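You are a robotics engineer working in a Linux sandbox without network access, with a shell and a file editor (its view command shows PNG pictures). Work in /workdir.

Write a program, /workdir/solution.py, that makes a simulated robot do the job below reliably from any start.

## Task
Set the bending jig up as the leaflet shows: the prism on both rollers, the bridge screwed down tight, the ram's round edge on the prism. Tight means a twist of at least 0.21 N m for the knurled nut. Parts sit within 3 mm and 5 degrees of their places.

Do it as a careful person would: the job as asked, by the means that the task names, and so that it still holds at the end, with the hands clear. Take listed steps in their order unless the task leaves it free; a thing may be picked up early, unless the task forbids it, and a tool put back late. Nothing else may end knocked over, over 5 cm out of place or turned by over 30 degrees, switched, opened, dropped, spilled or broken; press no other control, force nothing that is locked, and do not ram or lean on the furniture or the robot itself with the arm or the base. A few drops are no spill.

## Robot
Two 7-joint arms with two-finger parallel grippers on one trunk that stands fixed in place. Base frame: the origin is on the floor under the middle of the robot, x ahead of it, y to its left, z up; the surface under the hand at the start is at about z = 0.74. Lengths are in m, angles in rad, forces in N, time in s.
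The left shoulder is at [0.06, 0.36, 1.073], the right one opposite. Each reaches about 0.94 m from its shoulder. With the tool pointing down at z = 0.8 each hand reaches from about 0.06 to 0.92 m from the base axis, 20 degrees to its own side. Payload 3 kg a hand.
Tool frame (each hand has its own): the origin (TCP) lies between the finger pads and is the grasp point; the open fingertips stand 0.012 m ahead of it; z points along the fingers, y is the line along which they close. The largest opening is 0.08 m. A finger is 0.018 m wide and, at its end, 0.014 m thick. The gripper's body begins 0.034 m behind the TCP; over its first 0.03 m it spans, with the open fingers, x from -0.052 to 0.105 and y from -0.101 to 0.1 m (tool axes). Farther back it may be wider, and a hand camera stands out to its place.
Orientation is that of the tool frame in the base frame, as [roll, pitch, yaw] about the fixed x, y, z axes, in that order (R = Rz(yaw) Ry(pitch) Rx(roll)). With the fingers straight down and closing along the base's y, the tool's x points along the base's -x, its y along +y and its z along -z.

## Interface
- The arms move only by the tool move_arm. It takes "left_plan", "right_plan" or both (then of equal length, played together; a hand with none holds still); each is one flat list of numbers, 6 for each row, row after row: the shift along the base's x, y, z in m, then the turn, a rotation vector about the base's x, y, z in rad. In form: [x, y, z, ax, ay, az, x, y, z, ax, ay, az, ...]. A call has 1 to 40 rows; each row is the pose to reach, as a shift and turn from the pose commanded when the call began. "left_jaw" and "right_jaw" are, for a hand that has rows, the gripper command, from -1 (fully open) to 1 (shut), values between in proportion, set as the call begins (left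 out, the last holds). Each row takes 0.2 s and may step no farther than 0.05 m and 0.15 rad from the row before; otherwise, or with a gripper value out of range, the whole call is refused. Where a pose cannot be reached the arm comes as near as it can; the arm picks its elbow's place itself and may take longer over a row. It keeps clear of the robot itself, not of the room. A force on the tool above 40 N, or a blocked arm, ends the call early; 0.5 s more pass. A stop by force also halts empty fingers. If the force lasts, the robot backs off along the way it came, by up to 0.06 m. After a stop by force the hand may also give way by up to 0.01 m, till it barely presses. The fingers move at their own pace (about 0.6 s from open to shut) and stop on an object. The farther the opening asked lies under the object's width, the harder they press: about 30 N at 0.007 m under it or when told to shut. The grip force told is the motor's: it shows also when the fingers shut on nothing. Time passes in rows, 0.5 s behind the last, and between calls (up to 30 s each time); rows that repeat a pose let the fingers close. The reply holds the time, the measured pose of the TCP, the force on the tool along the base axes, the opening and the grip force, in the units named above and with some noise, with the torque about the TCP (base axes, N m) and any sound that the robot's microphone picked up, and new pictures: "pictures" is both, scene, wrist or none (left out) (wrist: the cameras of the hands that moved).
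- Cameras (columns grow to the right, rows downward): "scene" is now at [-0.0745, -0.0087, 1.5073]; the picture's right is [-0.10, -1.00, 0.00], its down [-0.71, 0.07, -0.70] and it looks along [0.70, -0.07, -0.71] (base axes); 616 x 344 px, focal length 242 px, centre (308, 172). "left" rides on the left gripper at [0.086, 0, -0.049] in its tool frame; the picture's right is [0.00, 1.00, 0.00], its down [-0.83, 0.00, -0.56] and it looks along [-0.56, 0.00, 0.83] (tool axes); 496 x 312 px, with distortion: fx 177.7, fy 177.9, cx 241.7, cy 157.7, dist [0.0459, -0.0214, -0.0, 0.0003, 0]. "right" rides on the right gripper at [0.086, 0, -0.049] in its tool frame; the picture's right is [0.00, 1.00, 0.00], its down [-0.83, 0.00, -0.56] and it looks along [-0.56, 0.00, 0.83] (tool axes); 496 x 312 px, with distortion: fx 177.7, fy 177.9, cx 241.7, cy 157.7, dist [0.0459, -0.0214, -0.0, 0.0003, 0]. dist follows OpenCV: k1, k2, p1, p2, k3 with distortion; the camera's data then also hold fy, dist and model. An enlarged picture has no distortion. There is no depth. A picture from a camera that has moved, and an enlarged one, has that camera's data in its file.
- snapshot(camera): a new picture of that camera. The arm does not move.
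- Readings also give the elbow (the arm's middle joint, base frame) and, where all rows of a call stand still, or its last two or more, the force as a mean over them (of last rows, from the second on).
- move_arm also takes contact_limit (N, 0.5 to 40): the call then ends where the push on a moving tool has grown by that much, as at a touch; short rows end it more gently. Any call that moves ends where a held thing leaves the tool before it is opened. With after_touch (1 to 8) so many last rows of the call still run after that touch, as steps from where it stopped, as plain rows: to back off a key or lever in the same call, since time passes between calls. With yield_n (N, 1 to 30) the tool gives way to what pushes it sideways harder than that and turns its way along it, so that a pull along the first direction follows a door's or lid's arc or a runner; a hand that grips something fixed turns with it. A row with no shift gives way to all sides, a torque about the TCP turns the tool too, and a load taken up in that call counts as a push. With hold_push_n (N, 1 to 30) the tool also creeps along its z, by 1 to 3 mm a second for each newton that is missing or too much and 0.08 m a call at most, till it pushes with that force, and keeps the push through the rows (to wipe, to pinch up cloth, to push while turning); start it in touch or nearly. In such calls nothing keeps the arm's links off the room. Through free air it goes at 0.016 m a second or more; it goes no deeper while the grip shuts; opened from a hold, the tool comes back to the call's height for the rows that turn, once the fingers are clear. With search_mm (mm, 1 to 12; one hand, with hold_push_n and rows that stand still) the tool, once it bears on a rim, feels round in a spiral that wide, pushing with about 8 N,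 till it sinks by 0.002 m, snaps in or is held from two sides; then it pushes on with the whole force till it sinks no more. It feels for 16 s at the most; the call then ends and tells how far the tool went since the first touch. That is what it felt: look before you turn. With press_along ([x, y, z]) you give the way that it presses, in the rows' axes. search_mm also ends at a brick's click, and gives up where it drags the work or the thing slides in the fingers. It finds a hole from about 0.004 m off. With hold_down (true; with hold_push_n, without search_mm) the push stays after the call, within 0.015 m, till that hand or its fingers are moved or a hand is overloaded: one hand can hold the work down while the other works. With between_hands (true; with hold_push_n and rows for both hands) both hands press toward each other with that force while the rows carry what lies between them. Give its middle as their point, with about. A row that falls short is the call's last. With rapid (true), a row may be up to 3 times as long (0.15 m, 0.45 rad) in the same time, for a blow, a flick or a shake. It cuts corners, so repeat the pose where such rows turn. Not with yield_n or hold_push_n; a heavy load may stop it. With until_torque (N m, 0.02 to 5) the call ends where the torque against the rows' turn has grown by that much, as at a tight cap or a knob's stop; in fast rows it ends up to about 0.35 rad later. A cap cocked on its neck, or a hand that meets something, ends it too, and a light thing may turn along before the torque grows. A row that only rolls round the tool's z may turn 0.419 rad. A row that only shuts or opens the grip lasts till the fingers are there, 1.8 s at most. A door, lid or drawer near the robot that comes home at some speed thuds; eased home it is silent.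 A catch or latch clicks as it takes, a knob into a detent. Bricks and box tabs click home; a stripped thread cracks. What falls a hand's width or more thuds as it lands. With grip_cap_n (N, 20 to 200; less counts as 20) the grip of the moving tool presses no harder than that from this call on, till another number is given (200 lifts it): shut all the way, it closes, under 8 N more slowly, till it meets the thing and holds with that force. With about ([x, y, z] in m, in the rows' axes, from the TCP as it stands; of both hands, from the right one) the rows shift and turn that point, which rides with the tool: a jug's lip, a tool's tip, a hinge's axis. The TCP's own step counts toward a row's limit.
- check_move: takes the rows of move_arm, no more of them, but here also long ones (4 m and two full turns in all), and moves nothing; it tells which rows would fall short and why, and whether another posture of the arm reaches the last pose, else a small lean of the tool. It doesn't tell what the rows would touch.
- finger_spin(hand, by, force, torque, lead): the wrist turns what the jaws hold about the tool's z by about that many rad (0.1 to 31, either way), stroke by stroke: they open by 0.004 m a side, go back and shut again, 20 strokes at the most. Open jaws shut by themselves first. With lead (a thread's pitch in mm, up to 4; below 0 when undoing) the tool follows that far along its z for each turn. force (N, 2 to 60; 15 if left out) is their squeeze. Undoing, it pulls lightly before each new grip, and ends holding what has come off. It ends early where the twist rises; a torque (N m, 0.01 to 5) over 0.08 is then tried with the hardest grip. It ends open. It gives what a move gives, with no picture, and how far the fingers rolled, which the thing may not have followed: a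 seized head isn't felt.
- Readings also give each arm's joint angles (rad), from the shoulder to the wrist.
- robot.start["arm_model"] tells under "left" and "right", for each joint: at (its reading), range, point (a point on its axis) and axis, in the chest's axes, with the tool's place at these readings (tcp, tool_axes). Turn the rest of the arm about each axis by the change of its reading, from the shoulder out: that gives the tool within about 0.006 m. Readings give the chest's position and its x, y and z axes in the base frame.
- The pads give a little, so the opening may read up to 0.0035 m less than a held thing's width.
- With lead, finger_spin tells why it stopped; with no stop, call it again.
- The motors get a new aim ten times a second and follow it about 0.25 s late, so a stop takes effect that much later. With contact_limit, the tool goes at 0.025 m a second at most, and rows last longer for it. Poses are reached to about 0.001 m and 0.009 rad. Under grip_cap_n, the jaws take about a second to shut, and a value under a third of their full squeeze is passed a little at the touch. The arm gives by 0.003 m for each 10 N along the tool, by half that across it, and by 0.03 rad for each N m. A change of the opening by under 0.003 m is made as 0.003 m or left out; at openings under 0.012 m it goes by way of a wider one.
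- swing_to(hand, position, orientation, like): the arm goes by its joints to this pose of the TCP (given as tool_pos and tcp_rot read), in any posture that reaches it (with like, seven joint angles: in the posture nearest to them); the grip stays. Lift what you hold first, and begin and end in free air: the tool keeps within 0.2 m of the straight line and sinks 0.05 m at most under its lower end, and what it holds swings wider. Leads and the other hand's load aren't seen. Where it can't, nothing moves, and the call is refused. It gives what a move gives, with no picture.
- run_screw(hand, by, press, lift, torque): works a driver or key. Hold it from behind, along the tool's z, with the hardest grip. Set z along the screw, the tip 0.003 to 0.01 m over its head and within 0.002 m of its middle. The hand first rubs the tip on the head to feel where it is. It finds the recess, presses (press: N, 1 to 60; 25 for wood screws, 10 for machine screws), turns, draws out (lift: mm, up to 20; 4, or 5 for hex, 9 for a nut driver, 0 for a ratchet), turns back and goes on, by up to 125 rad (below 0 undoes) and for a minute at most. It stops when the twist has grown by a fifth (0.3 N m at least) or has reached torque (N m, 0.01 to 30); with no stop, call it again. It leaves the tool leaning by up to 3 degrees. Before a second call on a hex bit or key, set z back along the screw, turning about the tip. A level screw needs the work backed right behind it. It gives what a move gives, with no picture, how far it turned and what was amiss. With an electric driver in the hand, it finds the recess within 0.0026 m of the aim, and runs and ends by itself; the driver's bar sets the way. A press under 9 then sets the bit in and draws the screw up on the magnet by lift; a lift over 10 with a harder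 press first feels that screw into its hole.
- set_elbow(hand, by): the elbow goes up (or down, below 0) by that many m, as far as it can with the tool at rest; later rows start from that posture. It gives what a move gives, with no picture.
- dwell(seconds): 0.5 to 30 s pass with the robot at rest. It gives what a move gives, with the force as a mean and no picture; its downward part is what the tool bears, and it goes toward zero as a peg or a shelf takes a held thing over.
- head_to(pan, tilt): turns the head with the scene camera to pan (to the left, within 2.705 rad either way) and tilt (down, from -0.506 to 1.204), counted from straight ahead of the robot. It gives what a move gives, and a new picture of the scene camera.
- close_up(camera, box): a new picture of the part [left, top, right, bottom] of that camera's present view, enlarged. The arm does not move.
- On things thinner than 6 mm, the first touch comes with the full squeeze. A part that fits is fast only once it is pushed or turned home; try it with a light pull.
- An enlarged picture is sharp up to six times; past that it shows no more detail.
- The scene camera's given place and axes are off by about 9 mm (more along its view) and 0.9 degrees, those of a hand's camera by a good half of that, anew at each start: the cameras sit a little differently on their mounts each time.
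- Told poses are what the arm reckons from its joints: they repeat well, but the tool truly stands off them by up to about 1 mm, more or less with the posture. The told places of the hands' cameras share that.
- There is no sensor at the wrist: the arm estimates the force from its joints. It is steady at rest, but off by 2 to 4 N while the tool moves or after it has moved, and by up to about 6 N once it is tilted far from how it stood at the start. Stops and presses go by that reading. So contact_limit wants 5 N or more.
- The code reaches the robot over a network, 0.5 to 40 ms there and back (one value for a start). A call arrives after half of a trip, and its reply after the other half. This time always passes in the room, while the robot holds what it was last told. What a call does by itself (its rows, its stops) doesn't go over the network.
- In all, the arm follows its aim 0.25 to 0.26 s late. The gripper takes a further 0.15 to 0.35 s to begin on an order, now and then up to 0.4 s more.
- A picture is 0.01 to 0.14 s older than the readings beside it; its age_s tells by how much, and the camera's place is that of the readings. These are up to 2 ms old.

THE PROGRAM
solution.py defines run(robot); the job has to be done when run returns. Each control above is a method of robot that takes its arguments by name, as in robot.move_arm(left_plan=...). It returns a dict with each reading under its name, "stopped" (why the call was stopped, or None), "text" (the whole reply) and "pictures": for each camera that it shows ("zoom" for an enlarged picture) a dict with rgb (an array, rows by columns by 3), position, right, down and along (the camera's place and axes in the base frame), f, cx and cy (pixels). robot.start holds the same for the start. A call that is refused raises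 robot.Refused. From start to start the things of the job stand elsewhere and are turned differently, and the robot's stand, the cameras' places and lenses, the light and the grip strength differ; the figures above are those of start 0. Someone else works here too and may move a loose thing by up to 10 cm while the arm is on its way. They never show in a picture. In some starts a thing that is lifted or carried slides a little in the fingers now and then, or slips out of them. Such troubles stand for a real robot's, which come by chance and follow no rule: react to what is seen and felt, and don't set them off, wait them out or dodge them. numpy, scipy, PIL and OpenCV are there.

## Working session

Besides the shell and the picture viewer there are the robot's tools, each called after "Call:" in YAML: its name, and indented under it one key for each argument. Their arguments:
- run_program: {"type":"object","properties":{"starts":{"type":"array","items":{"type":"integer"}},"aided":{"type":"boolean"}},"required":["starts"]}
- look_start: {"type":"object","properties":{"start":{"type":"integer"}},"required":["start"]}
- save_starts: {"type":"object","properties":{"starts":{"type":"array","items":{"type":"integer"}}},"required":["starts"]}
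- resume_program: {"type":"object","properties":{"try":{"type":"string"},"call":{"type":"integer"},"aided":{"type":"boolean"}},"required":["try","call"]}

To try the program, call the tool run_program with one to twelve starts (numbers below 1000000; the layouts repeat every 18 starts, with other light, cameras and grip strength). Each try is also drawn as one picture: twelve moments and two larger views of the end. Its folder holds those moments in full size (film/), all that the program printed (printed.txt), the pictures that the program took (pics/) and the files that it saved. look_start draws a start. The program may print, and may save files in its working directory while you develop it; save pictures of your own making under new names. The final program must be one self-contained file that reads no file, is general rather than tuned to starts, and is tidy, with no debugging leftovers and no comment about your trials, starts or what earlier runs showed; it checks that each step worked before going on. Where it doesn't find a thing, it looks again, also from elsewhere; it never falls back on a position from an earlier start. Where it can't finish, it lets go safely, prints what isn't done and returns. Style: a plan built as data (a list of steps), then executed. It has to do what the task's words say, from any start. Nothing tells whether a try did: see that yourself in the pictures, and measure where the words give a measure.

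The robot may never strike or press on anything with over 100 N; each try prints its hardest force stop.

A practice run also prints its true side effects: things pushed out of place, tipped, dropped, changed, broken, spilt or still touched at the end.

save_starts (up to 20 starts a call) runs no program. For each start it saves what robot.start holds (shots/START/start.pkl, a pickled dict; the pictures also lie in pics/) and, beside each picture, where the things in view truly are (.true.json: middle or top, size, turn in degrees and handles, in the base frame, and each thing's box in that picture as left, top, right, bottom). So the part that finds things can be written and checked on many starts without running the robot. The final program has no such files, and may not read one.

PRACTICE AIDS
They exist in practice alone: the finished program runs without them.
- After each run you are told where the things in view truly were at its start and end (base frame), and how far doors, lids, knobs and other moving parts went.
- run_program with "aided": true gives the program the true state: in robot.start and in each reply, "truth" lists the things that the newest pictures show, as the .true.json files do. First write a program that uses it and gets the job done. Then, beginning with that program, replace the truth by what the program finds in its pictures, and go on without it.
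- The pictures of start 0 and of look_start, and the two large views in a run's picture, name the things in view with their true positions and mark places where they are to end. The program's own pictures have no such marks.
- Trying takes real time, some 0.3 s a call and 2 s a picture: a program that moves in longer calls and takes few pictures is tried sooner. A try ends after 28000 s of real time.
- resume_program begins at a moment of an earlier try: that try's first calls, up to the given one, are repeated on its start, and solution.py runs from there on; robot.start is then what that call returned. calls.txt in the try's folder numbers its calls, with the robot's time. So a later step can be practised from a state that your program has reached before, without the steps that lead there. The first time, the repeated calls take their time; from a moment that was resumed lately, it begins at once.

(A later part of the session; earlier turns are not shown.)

```bash
cd /workdir && wc -l src/*.py && cat src/a_geom.py src/b_models.py
```

```text
  465 src/a_geom.py
  159 src/b_models.py
  188 src/c_find.py
  298 src/d_arm.py
  193 src/e_choose.py
  234 src/f_look.py
  344 src/g_job.py
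 1881 total
import contextlib
import heapq
import itertools
from functools import cached_property, lru_cache
from typing import NamedTuple

import cv2
import numpy as np
from scipy.optimize import least_squares
from scipy.spatial import ConvexHull
from scipy.spatial.transform import Rotation

HANDS = ("left", "right")
X, Y, Z = np.eye(3)
LEVEL = 0.74
RANGE = np.array([[0.2, -0.62], [1.12, 0.62]])
deg = np.radians


# ---------------------------------------------------------------- frames

def frame(p=(0, 0, 0), R=None):
    T = np.eye(4)
    T[:3, 3] = p
    if R is not None:
        T[:3, :3] = R
    return T


def rot(vector):
    return cv2.Rodrigues(np.asarray(vector, float))[0]


def rotvec(R):
    return Rotation.from_matrix(R[:3, :3]).as_rotvec()


def turn(axis, angle):
    return frame(R=rot(np.multiply(axis, angle)))


def shift(x=0.0, y=0.0, z=0.0):
    return frame((x, y, z))


def twist(v):
    return frame(v[:3], rot(v[3:]))


def inv(T):
    return frame(-T[:3, :3].T @ T[:3, 3], T[:3, :3].T)


def apply(T, points):
    return np.asarray(points, float) @ T[:3, :3].T + T[:3, 3]


def unit(v):
    return v / np.maximum(np.linalg.norm(v, axis=-1, keepdims=True), 1e-12)


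def heading(v):
    return np.arctan2(v[1], v[0])


def angle_between(a, b):
    return np.arccos(np.clip(unit(a) @ unit(b), -1, 1))


def apart(A, B):
    """Distance and angle between two frames."""
    return np.linalg.norm(A[:3, 3] - B[:3, 3]), np.linalg.norm(rotvec(A[:3, :3] @ B[:3, :3].T))


def between(A, B, s):
    w = rotvec(B[:3, :3] @ A[:3, :3].T)
    return frame(A[:3, 3] + s * (B[:3, 3] - A[:3, 3]), rot(s * w) @ A[:3, :3])


DOWN = frame(R=np.diag([-1.0, 1.0, -1.0]))


def tool_pose(p, yaw=0.0, lean=(0, 0, 0)):
    """The tool with its fingers down, leant by a rotation vector and then turned about the vertical."""
    return frame(p, rot(yaw * Z) @ rot(lean)) @ DOWN


def yaw_and_lean(T):
    R = (T @ DOWN)[:3, :3]
    lean = unit(np.cross(Z, R[:, 2])) * angle_between(Z, R[:, 2])
    yaw = heading((rot(-lean) @ R)[:, 0])
    return yaw, rot(-yaw * Z) @ lean


def line(A, B, step=0.04):
    distance, angle = apart(A, B)
    n = int(max(distance / step, angle / 0.13)) + 1
    return [between(A, B, (i + 1) / n) for i in range(n)]


def raised(T, z):
    return shift(z=z - T[2, 3]) @ T


# ---------------------------------------------------------------- shapes

def ring(radius, z, n=16):
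    a = np.arange(n) * 2 * np.pi / n
    return np.c_[radius * np.cos(a), radius * np.sin(a), np.full(n, z)]


def corners(xs, ys, zs):
    return np.array(list(itertools.product(xs, ys, zs)), float)


class Shape:
    """Convex solids, which hide and collide, and the lines that a camera sees of them."""

    def __init__(self):
        self.solids, self.tips, self.lines, self.seams, self.circles, self.cones = [], [], [], [], [], []

    def solid(self, points, drawn=True):
        hull = ConvexHull(points)
        _, first, face = np.unique(np.round(hull.equations, 5) + 0.0, axis=0, return_index=True,
                                   return_inverse=True)
        self.solids.append((hull.equations[first], hull.points[hull.simplices]))
        self.tips.append(hull.points[hull.vertices])
        for i, (corner, others) in enumerate(zip(hull.simplices, hull.neighbors)):
            for k, j in enumerate(others):
                ends, normals = hull.points[np.delete(corner, k)], hull.equations[[i, j], :3]
                if drawn and j > i and normals[0] @ normals[1] < 0.8:
                    self.lines.append(ends)
                elif drawn and j > i and normals[0] @ normals[1] < 0.999:
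                    self.seams.append((ends, normals))
        return self

    def box(self, xs, ys, zs, drawn=True):
        return self.solid(corners(xs, ys, zs), drawn)

    def round(self, profile, at=np.eye(4), drawn=True, rims=None):
        """A convex solid of revolution about the z of `at`, from (radius, z) pairs."""
        self.solid(apply(at, np.vstack([ring(r, z) for r, z in profile])), False)
        if drawn:
            self.circles += [(at, r, z) for i, (r, z) in enumerate(profile) if rims is None or i in rims]
            self.cones += [(at, a[0], a[1], b[1]) for a, b in zip(profile, profile[1:]) if a[0] == b[0]]
        return self

    def circle(self, radius, z, at=np.eye(4)):
        self.circles.append((at, radius, z))
        return self

    def polyline(self, points):
        self.lines += [np.array(pair, float) for pair in zip(points, points[1:])]
        return self

    @cached_property
    def vertices(self):
        return np.vstack(self.tips)

    @cached_property
    def bounds(self):
        return np.array([self.vertices.min(axis=0), self.vertices.max(axis=0)])

    @cached_property
    def middle(self):
        return self.bounds.mean(axis=0)

    @cached_property
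    def hull(self):
        return corners(*self.bounds.T)

    @cached_property
    def planes(self):
        sizes = [len(p) for p, _ in self.solids]
        return np.vstack([p for p, _ in self.solids]), np.cumsum([0] + sizes[:-1])

    @cached_property
    def skin(self):
        """Points all over the surface."""
        points, step = [], max(0.003, np.ptp(self.bounds, axis=0).max() / 50)
        for a, b, c in np.vstack([t for _, t in self.solids]):
            a, b, c = max(((a, b, c), (b, c, a), (c, a, b)), key=lambda t: -np.linalg.norm(t[1] - t[2]))
            nu, nv = (int(np.linalg.norm(d) / step * 1.5) + 2 for d in (b - a, c - b))
            u, v = np.mgrid[0:1:nu * 1j, 0:1:nv * 1j].reshape(2, -1, 1)
            points.append(a + u * (b - a) + u * v * (c - b))
        points = np.vstack(points)
        return np.vstack([self.vertices, points[np.unique(np.round(points / step), axis=0, return_index=True)[1]]])

    def distance(self, points):
        """A lower bound of each point's distance; below zero inside."""
        planes, starts = self.planes
        return np.maximum.reduceat(points @ planes[:, :3].T + planes[:, 3], starts, axis=1).min(axis=1)

    def hides(self, eye, points, inset=0.0004):
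        """Which points have a solid between them and the eye."""
        planes, starts = self.planes
        near = planes[:, :3] @ eye + planes[:, 3] + inset
        far = points @ planes[:, :3].T + planes[:, 3] + inset
        t = near / np.where(near == far, 1e-12, near - far)
        enter = np.where(near > 0, np.where(far > 0, 2.0, t), 0.0)
        leave = np.where((near <= 0) & (far > 0), t, 1.0)
        return (np.maximum.reduceat(enter, starts, axis=1) < np.minimum.reduceat(leave, starts, axis=1)).any(axis=1)

    def outline(self, eye, step):
        """Points and directions of the lines that are seen from the eye."""
        lines, points, ways = list(self.lines), [], []
        lines += [ends for ends, normals in self.seams if np.prod(normals @ (eye - ends[0])) < 0]
        for at, r, z0, z1 in self.cones:
            e = apply(inv(at), eye)
            spread = np.arccos(min(1.0, r / max(np.hypot(e[0], e[1]), 1e-9)))
            for a in (heading(e) - spread, heading(e) + spread):
                lines.append(apply(at, [[r * np.cos(a), r * np.sin(a), z] for z in (z0, z1)]))
        for a, b in lines:
            n = int(np.linalg.norm(b - a) / step)
            points.append(a + (b - a) * (np.arange(n)[:, None] + 0.5) / max(n, 1))
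            ways.append(np.tile(unit(b - a), (n, 1)))
        for at, r, z in self.circles:
            rim = ring(r, z, max(6, int(2 * np.pi * r / step)))
            points.append(apply(at, rim))
            ways.append(unit(np.cross(Z, rim)) @ at[:3, :3].T)
        points, ways = np.vstack(points), np.vstack(ways)
        seen = ~self.hides(eye, points) if self.solids else np.ones(len(points), bool)
        return points[seen], ways[seen]


# ---------------------------------------------------------------- pictures

class Mount:
    """How a camera truly sits, against its told place, and the tint that it gives the table."""

    def __init__(self):
        self.pose, self.table = np.eye(4), np.zeros(3)


class View:
    """A picture with its camera's geometry, and the means to enlarge it round some points."""

    def __init__(self, picture, mount, closer=None):
        self.rgb = np.asarray(picture["rgb"])
        self.smooth = cv2.GaussianBlur(self.rgb.astype(np.float32), (0, 0), 0.7)
        axes = np.column_stack([picture[k] for k in ("right", "down", "along")])
        self.told = frame(picture["position"], Rotation.from_matrix(axes).as_matrix())
        self.mount, self.tool, self.hand, self.closer = mount, None, [], closer
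        self.focal = np.array([picture["f"], picture.get("fy", picture["f"])])
        self.centre = np.array([picture["cx"], picture["cy"]]) - 0.5
        self.dist = picture.get("dist", (0.0, 0.0))[:2]
        self.size = np.array(self.rgb.shape[1::-1])

    @property
    def pose(self):
        return self.told @ self.mount.pose

    def project(self, points):
        q = apply(inv(self.pose), points)
        xy = q[..., :2] / np.maximum(q[..., 2:], 1e-3)
        r2 = np.minimum((xy ** 2).sum(axis=-1, keepdims=True), 3.0)
        return xy * (1 + self.dist[0] * r2 + self.dist[1] * r2 ** 2) * self.focal + self.centre

    def rays(self, pixels):
        bent = xy = (np.asarray(pixels, float) - self.centre) / self.focal
        for _ in range(6):
            r2 = np.minimum((xy ** 2).sum(axis=-1, keepdims=True), 3.0)
            xy = bent / (1 + self.dist[0] * r2 + self.dist[1] * r2 ** 2)
        return np.concatenate([xy, np.ones_like(xy[..., :1])], axis=-1) @ self.pose[:3, :3].T

    def on_level(self, pixels, z):
        rays, eye = self.rays(pixels), self.pose[:3, 3]
        return eye + rays * (z - eye[2]) / np.minimum(rays[..., 2:], -1e-3)

    def inside(self, pixels, border=2):
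        return ((pixels > border) & (pixels < self.size - 1 - border)).all(axis=-1)

    def tints(self, pixels):
        """Red and blue against green, and brightness: all as logarithms, and against the table's."""
        light = np.log(self.sample(pixels) + 2)
        return light @ np.array([[1, 0, 1 / 3], [-1, -1, 1 / 3], [0, 1, 1 / 3]]) - self.mount.table

    def pixel_size(self, point):
        return max(apply(inv(self.pose), point)[2], 0.03) / self.focal[0]

    def sample(self, pixels, image=None):
        flat = pixels.astype(np.float32).reshape(len(pixels), -1, 2)
        image = self.smooth if image is None else image
        values = cv2.remap(image, flat, None, cv2.INTER_LINEAR, borderMode=cv2.BORDER_REPLICATE)
        return values.reshape(pixels.shape[:-1] + image.shape[2:])


class Camera:
    def __init__(self, robot, name):
        self.robot, self.name, self.mount = robot, name, Mount()
        self.whole = View(robot.start["pictures"][name], self.mount)
        pixels = self.whole.project(corners(np.linspace(*RANGE[:, 0], 60), np.linspace(*RANGE[:, 1], 100), (LEVEL,)))
        tints = self.whole.tints(pixels[self.whole.inside(pixels)])
        pallor = tints[:, 0] + tints[:, 1]
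        self.mount.table = np.median(tints[pallor < np.percentile(pallor, 15) + 0.05], axis=0)

    def take(self, points=None, told=None):
        """A new picture: all that the camera sees, or enlarged round the points."""
        if points is None:
            return View(self.robot.snapshot(camera=self.name)["pictures"][self.name], self.mount, self.take)
        if told is not None:
            self.whole.told = told
        full = self.whole.size
        pixels = np.clip(self.whole.project(points), 0, full)
        size = full * np.clip(((np.ptp(pixels, axis=0) + 8) / full).max(), 1 / 5, 1)
        corner = np.clip((pixels.min(axis=0) + pixels.max(axis=0) - size) / 2, 0, full - size)
        box = [int(round(v)) for v in (*corner, *(corner + size))]
        return View(self.robot.close_up(camera=self.name, box=box)["pictures"]["zoom"], self.mount, self.take)


class Thing:
    def __init__(self, kind, shape, pose):
        self.kind, self.shape, self.pose = kind, shape, pose
        self.seat, self.views = None, []

    @property
    def place(self):
        return self.pose[:3, 3]

    @property
    def middle(self):
        return apply(self.pose, self.shape.middle)

    @property
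    def hull(self):
        return apply(self.pose, self.shape.hull)

    @property
    def surroundings(self):
        return self.middle + 1.3 * (self.hull - self.middle)

    @property
    def bottom(self):
        return apply(self.pose, self.shape.vertices)[:, 2].min()

    def at(self, pose):
        return Thing(self.kind, self.shape, pose)

    def distance(self, points):
        return self.shape.distance(apply(inv(self.pose), points))

    def hides(self, eye, points, inset=-0.001):
        back = inv(self.pose)
        return self.shape.hides(apply(back, eye), apply(back, points), inset)


class Seated(Thing):
    """A part that sits in the jig, and so goes with it."""

    def __init__(self, kind, jig, seat):
        self.kind, self.shape, self.jig, self.seat = kind, SHAPES[kind], jig, seat

    @property
    def pose(self):
        return self.jig.pose @ self.seat


class Edges:
    """A thing's lines in a view, and the picture's steps of colour across them."""

    def __init__(self, view, thing, reach, screens=(), spacing=5):
        self.view, self.thing = view, thing
        eye = view.pose[:3, 3]
        self.scale = view.pixel_size(thing.place)
        points, ways = thing.shape.outline(apply(inv(thing.pose), eye), spacing * self.scale)
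        world = apply(thing.pose, points)
        pixels = view.project(world)
        along = view.project(apply(thing.pose, points + 1e-4 * ways)) - pixels
        keep = view.inside(pixels, 3) & (np.linalg.norm(along, axis=1) > 0.25e-4 / self.scale)
        if thing.kind == "ram":
            keep &= world[:, 2] > LEVEL + 0.008  # steel mirrors the table, so its lowest lines don't show
        for screen in screens:
            if screen is not thing and keep.any():
                keep[keep] = ~screen.hides(eye, world[keep])
        self.points, self.pixels, along = points[keep], pixels[keep], unit(along[keep])
        self.normals = along[:, ::-1] * (1, -1)
        self.reach = int(np.clip(reach / self.scale, 3, 120))
        self.steps = np.zeros((0, 2 * self.reach + 1))
        if keep.any():
            across = np.arange(-self.reach - 1, self.reach + 2)[None, :, None] * self.normals[:, None]
            colour = sum(view.sample(self.pixels[:, None] + across + k * along[:, None]) for k in (-1.5, 0, 1.5)) / 3
            light = 40 + colour.mean(axis=2)
            change = np.linalg.norm(colour[:, 2:] - colour[:, :-2], axis=2) / light[:, 1:-1]
            self.steps = change / (change + 0.1)

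    def offsets(self):
        """How far each line has moved across itself since the picture was sampled, in pixels."""
        moved = self.view.project(apply(self.thing.pose, self.points)) - self.pixels
        return (moved * self.normals).sum(axis=1)

    def nearest(self, offsets, width):
        """The likeliest step near each offset, and its weight."""
        s = self.steps
        peak = (s[:, 1:-1] >= s[:, :-2]) & (s[:, 1:-1] > s[:, 2:]) & (s[:, 1:-1] > 0.25)
        bend = np.minimum(s[:, :-2] - 2 * s[:, 1:-1] + s[:, 2:], -1e-6)
        where = np.arange(1 - self.reach, self.reach) + np.clip(0.5 * (s[:, :-2] - s[:, 2:]) / bend, -0.5, 0.5)
        weight = peak * s[:, 1:-1] ** 2 / (1 + ((where - offsets[:, None]) / width) ** 2) ** 2
        best = np.arange(len(s)), weight.argmax(axis=1)
        return where[best], weight[best]

    def support(self):
        """The share of the lines that the picture bears out."""
        if not len(self.points):
            return 0.0
        offsets, width = self.offsets(), max(1.2, 0.0005 / self.scale)
        where, weight = self.nearest(offsets, width)
        return float(np.mean((weight > 0) & (np.abs(where - offsets) < width)))


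class Freedom:
    """Ways in which a pose may change: twists in the frame `about`, scaled to what is expected."""

    def __init__(self, owner, spread, about=None):
        self.owner, self.first = owner, owner.pose.copy()
        self.about = self.first if about is None else about
        self.twists = np.diag(np.asarray(spread, float))[np.flatnonzero(spread)]
        self.value = np.zeros(len(self.twists))

    def set(self, value):
        self.value = np.array(value, float)
        self.owner.pose = self.about @ twist(self.value @ self.twists) @ inv(self.about) @ self.first


def slopes(edges, freedoms):
    """The offsets of all lines, and how they change with each freedom."""
    base, columns = np.concatenate([e.offsets() for e in edges]), []
    for freedom in freedoms:
        value = freedom.value
        for step in 0.01 * np.eye(len(value)):
            freedom.set(value + step)
            columns.append((np.concatenate([e.offsets() for e in edges]) - base) / 0.01)
        freedom.set(value)
    return base, np.column_stack(columns)


def fit(pairs, freedoms, widths=(0.002, 0.001, 0.0005, 0.0003)):
    """Moves the poses till the lines of each (view, thing, screens) lie on the picture's; gives their support."""
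    for width in widths:
        edges = [Edges(view, thing, 3 * width, screens) for view, thing, screens in pairs]
        used = [e for e in edges if len(e.points)]
        for _ in range(4 if used else 0):
            base, J = slopes(used, freedoms)
            parts = np.split(base, np.cumsum([len(e.points) for e in used])[:-1])
            found = [e.nearest(o, max(0.8, width / e.scale)) for e, o in zip(used, parts)]
            where, weight = (np.concatenate(v) for v in zip(*found))
            value = np.concatenate([f.value for f in freedoms])
            JW = J.T * weight * 0.1
            value += np.linalg.solve(JW @ J + np.eye(len(value)), JW @ (where - base) - value)
            for f, v in zip(freedoms, np.split(value, np.cumsum([len(f.value) for f in freedoms])[:-1])):
                f.set(v)
    return [e.support() for e in edges]


def best_fit(pairs, freedom, starts, widths, least=0.0):
    """The best of some fits from within a freedom's spread; it gives up if the first has less support than `least`."""
    results = []
    for k, start in enumerate(np.random.default_rng(0).uniform(-1, 1, (starts, len(freedom.value)))):
        freedom.set(start * (k > 0))
        support = fit(pairs, [freedom], widths)
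        results.append((np.mean(support) - 0.004 * freedom.value @ freedom.value, freedom.value, support))
        if min(support) > 0.9 or (k == 0 and max(support) < least):
            break
    _, value, support = max(results, key=lambda r: r[0])
    freedom.set(value)
    return support


# ---------------------------------------------------------------- the things of the job
# Each lies in its own frame with z up from its underside. The jig's x runs along the prism, its y along the bridge.

POST_Y, SPAN_X = 0.048, 0.05
ROLLER_Z, PRISM_Z, BRIDGE_Z, NUT_Z, RAM_Z, STUD_Z = 0.0348, 0.0445, 0.1043, 0.1223, 0.0845, 0.14
CAMERA = frame((0.086, 0, -0.0485), rot(-0.5975 * Y) @ rot(np.pi / 2 * Z))


def rectangle(x, y, z):
    return [(-x, -y, z), (x, -y, z), (x, y, z), (-x, y, z), (-x, -y, z)]


def jig_shape():
    s = Shape().box((-0.095, 0.095), (-0.065, 0.065), (0, 0.016))
    for k in (-1, 1):
        post, x = shift(y=k * POST_Y), k * SPAN_X
        s.round([(0.0089, 0.016), (0.0089, BRIDGE_Z)], post, rims=[1])
        s.round([(0.005, BRIDGE_Z), (0.005, 0.1213)], post, rims=[0])
        s.round([(0.004, 0.1213), (0.004, 0.138), (0.003, STUD_Z)], post, rims=[2])
        s.box((x - 0.004, x + 0.004), (-0.024, 0.024), (0.016, 0.034))
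        for j in (-1, 1):
            s.box((x - 0.011, x + 0.011), (j * 0.0308, j * 0.034), (0.016, 0.042))
            s.box((x - 0.011, x + 0.011), (j * 0.024, j * 0.0308), (0.016, 0.034))
            for i in (-1, 1):
                s.box((x + i * 0.0056, x + i * 0.011), (j * 0.024, j * 0.0308), (0.034, 0.042))
        for px, py in ((0.072, 0.024), (0.072, -0.024), (0.084, 0)):
            s.round([(0.003, 0.016), (0.003, 0.0527), (0.0012, 0.0543)], shift(k * px, py), rims=[1])
    return s


def board_shape():
    s = Shape().box((-0.07, 0.07), (-0.075, 0.075), (0, 0.0078))
    for y in (-0.057, -0.013):
        s.box((-0.055, 0.055), (y - 0.003, y + 0.003), (0.0078, 0.0157))
        for x in (-0.038, -0.022, 0.022, 0.038):
            s.box((x - 0.002, x + 0.002), (y - 0.003, y + 0.003), (0.0157, 0.02), drawn=False)
    for x in (-0.03, 0.03):
        s.round([(0.003, 0.0078), (0.003, 0.015)], shift(x, 0.045))
    return s


def bridge_shape():
    s = Shape().box((-0.016, 0.016), (-0.063, 0.063), (0, 0.018))
    for z in (0, 0.018):
        s.polyline(rectangle(0.008, 0.0226, z)).circle(0.0054, z, shift(y=POST_Y)).circle(0.0054, z, shift(y=-POST_Y))
    return s


def ram_shape():
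    nose = [(0.005 * np.cos(a), 0.005 - 0.005 * np.sin(a)) for a in np.linspace(0.2, np.pi / 2, 5)]
    side = [(k * x, z) for x, z in [(0.0068, 0.062), (0.0068, 0.012)] + nose for k in (-1, 1)]
    s = Shape().solid(np.array([(x, y, z) for x, z in side for y in (-0.0218, 0.0218)]))
    return s.round([(0.012, 0.062), (0.012, 0.0743), (0.009, 0.0773)])


def nut_shape():
    s = Shape().round([(0.0138, 0.005), (0.0138, 0.015)]).round([(0.008, 0), (0.008, 0.005)], rims=[0])
    return s.circle(0.0042, 0.015).circle(0.0042, 0)


SHAPES = {
    "jig": jig_shape(),
    "board": board_shape(),
    "holder": Shape().box((-0.025, 0.025), (-0.04, 0.04), (0, 0.028)).polyline(rectangle(0.008, 0.023, 0.028)),
    "leaflet": Shape().solid(np.vstack([corners((-0.21, 0.21), (-0.094, 0.094), (0,)),
                                        corners((-0.21, 0.21), (0,), (0.265,))])),
    "roller": Shape().round([(0.005, -0.03), (0.005, 0.03)], shift(z=0.005) @ turn(X, np.pi / 2)),
    "prism": Shape().box((-0.08, 0.08), (-0.02, 0.02), (0, 0.04)),
    "bridge": bridge_shape(),
    "nut": nut_shape(),
    "ram": ram_shape(),
}


def body_shape():
    """The gripper without its fingers, in the tool's frame."""
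    s = Shape().solid(np.vstack([corners((-0.016, 0.016), (-0.095, 0.095), (-0.034,)),
                                 corners((-0.02, 0.02), (-0.101, 0.101), (-0.04, -0.1))]), False)
    s.box((-0.052, -0.028), (-0.016, 0.016), (-0.081, -0.044), False)
    s.solid(apply(CAMERA, corners((-0.015, 0.015), (-0.014, 0.014), (-0.028, 0.002))), False)
    s.solid(np.vstack([corners((0.025,), (-0.006, 0.006), (-0.104, -0.088)),
                       corners((0.08,), (-0.006, 0.006), (-0.08, -0.064))]), False)
    s.round([(0.032, -0.11), (0.032, -0.09)], drawn=False).round([(0.045, -0.19), (0.045, -0.11)], drawn=False)
    return s.box((-0.022, 0.022), (-0.104, 0.104), (-0.14, -0.1), False)


@lru_cache(64)
def finger_shape(gap):
    """Both fingers at an opening; the lines are the dark pads' edges that the hand's camera sees."""
    s, g = Shape(), gap / 2
    for k in (-1, 1):
        inner, root, outer = k * (g + np.array([0.0005, 0.008, 0.0089]))
        s.box((-0.0088, 0.0088), (k * g, k * (g + 0.0142)), (-0.006, 0.012), False)
        s.solid(np.vstack([corners((-0.0088, 0.0088), (root, k * (g + 0.0142)), (-0.006,)),
                           corners((-0.0105, 0.0105), (k * (g + 0.01), k * (g + 0.026)), (-0.023, -0.034))]), False)
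        s.polyline([(0.0088, inner, 0.0087), (0.0088, outer, 0.0087), (0.0088, outer, -0.006)])
        s.polyline([(x, y, -0.0061) for x, y in ((0.0088, inner), (0.0088, root), (-0.0088, root), (-0.0088, inner))])
    return s


BODY = body_shape()
PALM = Shape().box((-0.016, 0.016), (-0.095, 0.095), (-0.05, -0.034), False)


class Handling(NamedTuple):
    """How a part is held and put in."""
    holds: list  # points between the pads, each with the line along which they close and the part's width there
    makeshifts: list  # more of them, only good for moving it on the table
    presses: list  # points over which fingertips may bear on it to slide it
    alike: list  # the turns that leave the part as it was
    back: float  # how far the tool's origin stays behind the point that is held
    entry: float  # how high over its seat it is clear of the jig
    release: float = 0.0  # how high over its seat it is let go
    press: float = 0.004  # how much farther the hand goes to feel it bear
    rest: float = 0.0  # how high over its seat it then stays

    @property
    def rise(self):
        return self.entry - self.release + 0.012


def spins(axis, step, through=(0, 0, 0)):
    return np.array([frame(through) @ turn(axis, a) @ inv(frame(through)) for a in deg(np.arange(0, 360, step))])


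def products(first, second):
    return (np.asarray(first)[:, None] @ np.asarray(second)[None]).reshape(-1, 4, 4)


HANDLING = {
    "roller": Handling(holds=[((0, 0, 0.005), T[:3, 0], 0.01) for T in spins(Y, 10)[:18]],
                       makeshifts=[((0, 0, 0.005), Y, 0.06)],
                       presses=[(0, 0, 0.005)], alike=products(spins(Z, 180), spins(Y, 10, (0, 0, 0.005))),
                       back=0.0085, entry=0.013),
    "prism": Handling(holds=[((x, 0, 0.02), Y, 0.04) for x in (-0.031, 0.031)], makeshifts=[((0, 0, 0.02), Y, 0.04)],
                      presses=corners((0, -0.045, 0.045), (0,), (0.02,)), alike=spins(Z, 180),
                      back=0.008, entry=0.016),
    "bridge": Handling(holds=[((0, y, 0.009), X, 0.032) for y in (0, -0.012, 0.012)],
                       makeshifts=[((0, y, 0.009), X, 0.032) for y in (-0.03, 0.03)],
                       presses=corners((0,), (-0.034, 0.034), (0.009,)), alike=spins(Z, 180),
                       back=0.007, entry=0.041),
    "nut": Handling(holds=[((0, 0, 0.01), T[:3, 0], 0.0276) for T in spins(Z, 15)[:12]], makeshifts=[],
                    presses=[(0, 0, 0.01)], alike=spins(Z, 15),
                    back=0.005, entry=0.0225, release=0.0082, rest=0.0075),
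    "ram": Handling(holds=[((0, 0, 0.0608), Y, 0.0436)], makeshifts=[((0, 0, z), Y, 0.0436) for z in (0.025, 0.042)],
                    presses=corners((0,), (0, -0.01, 0.01), (0.033,)), alike=spins(Z, 180),
                    back=0.0035, entry=0.044, release=0.0035, press=0.0),
}


TURNS = {"nut": spins(Z, 1), "roller": products(spins(Z, 180), spins(Y, 1, (0, 0, 0.005)))}


def aligned(kind, pose, like):
    """Of the poses in which a thing looks the same, the one that is turned least from another."""
    poses = pose @ TURNS.get(kind, spins(Z, 180))
    return poses[np.argmax((poses[:, :3, :3] * like[:3, :3]).sum(axis=(1, 2)))]
```

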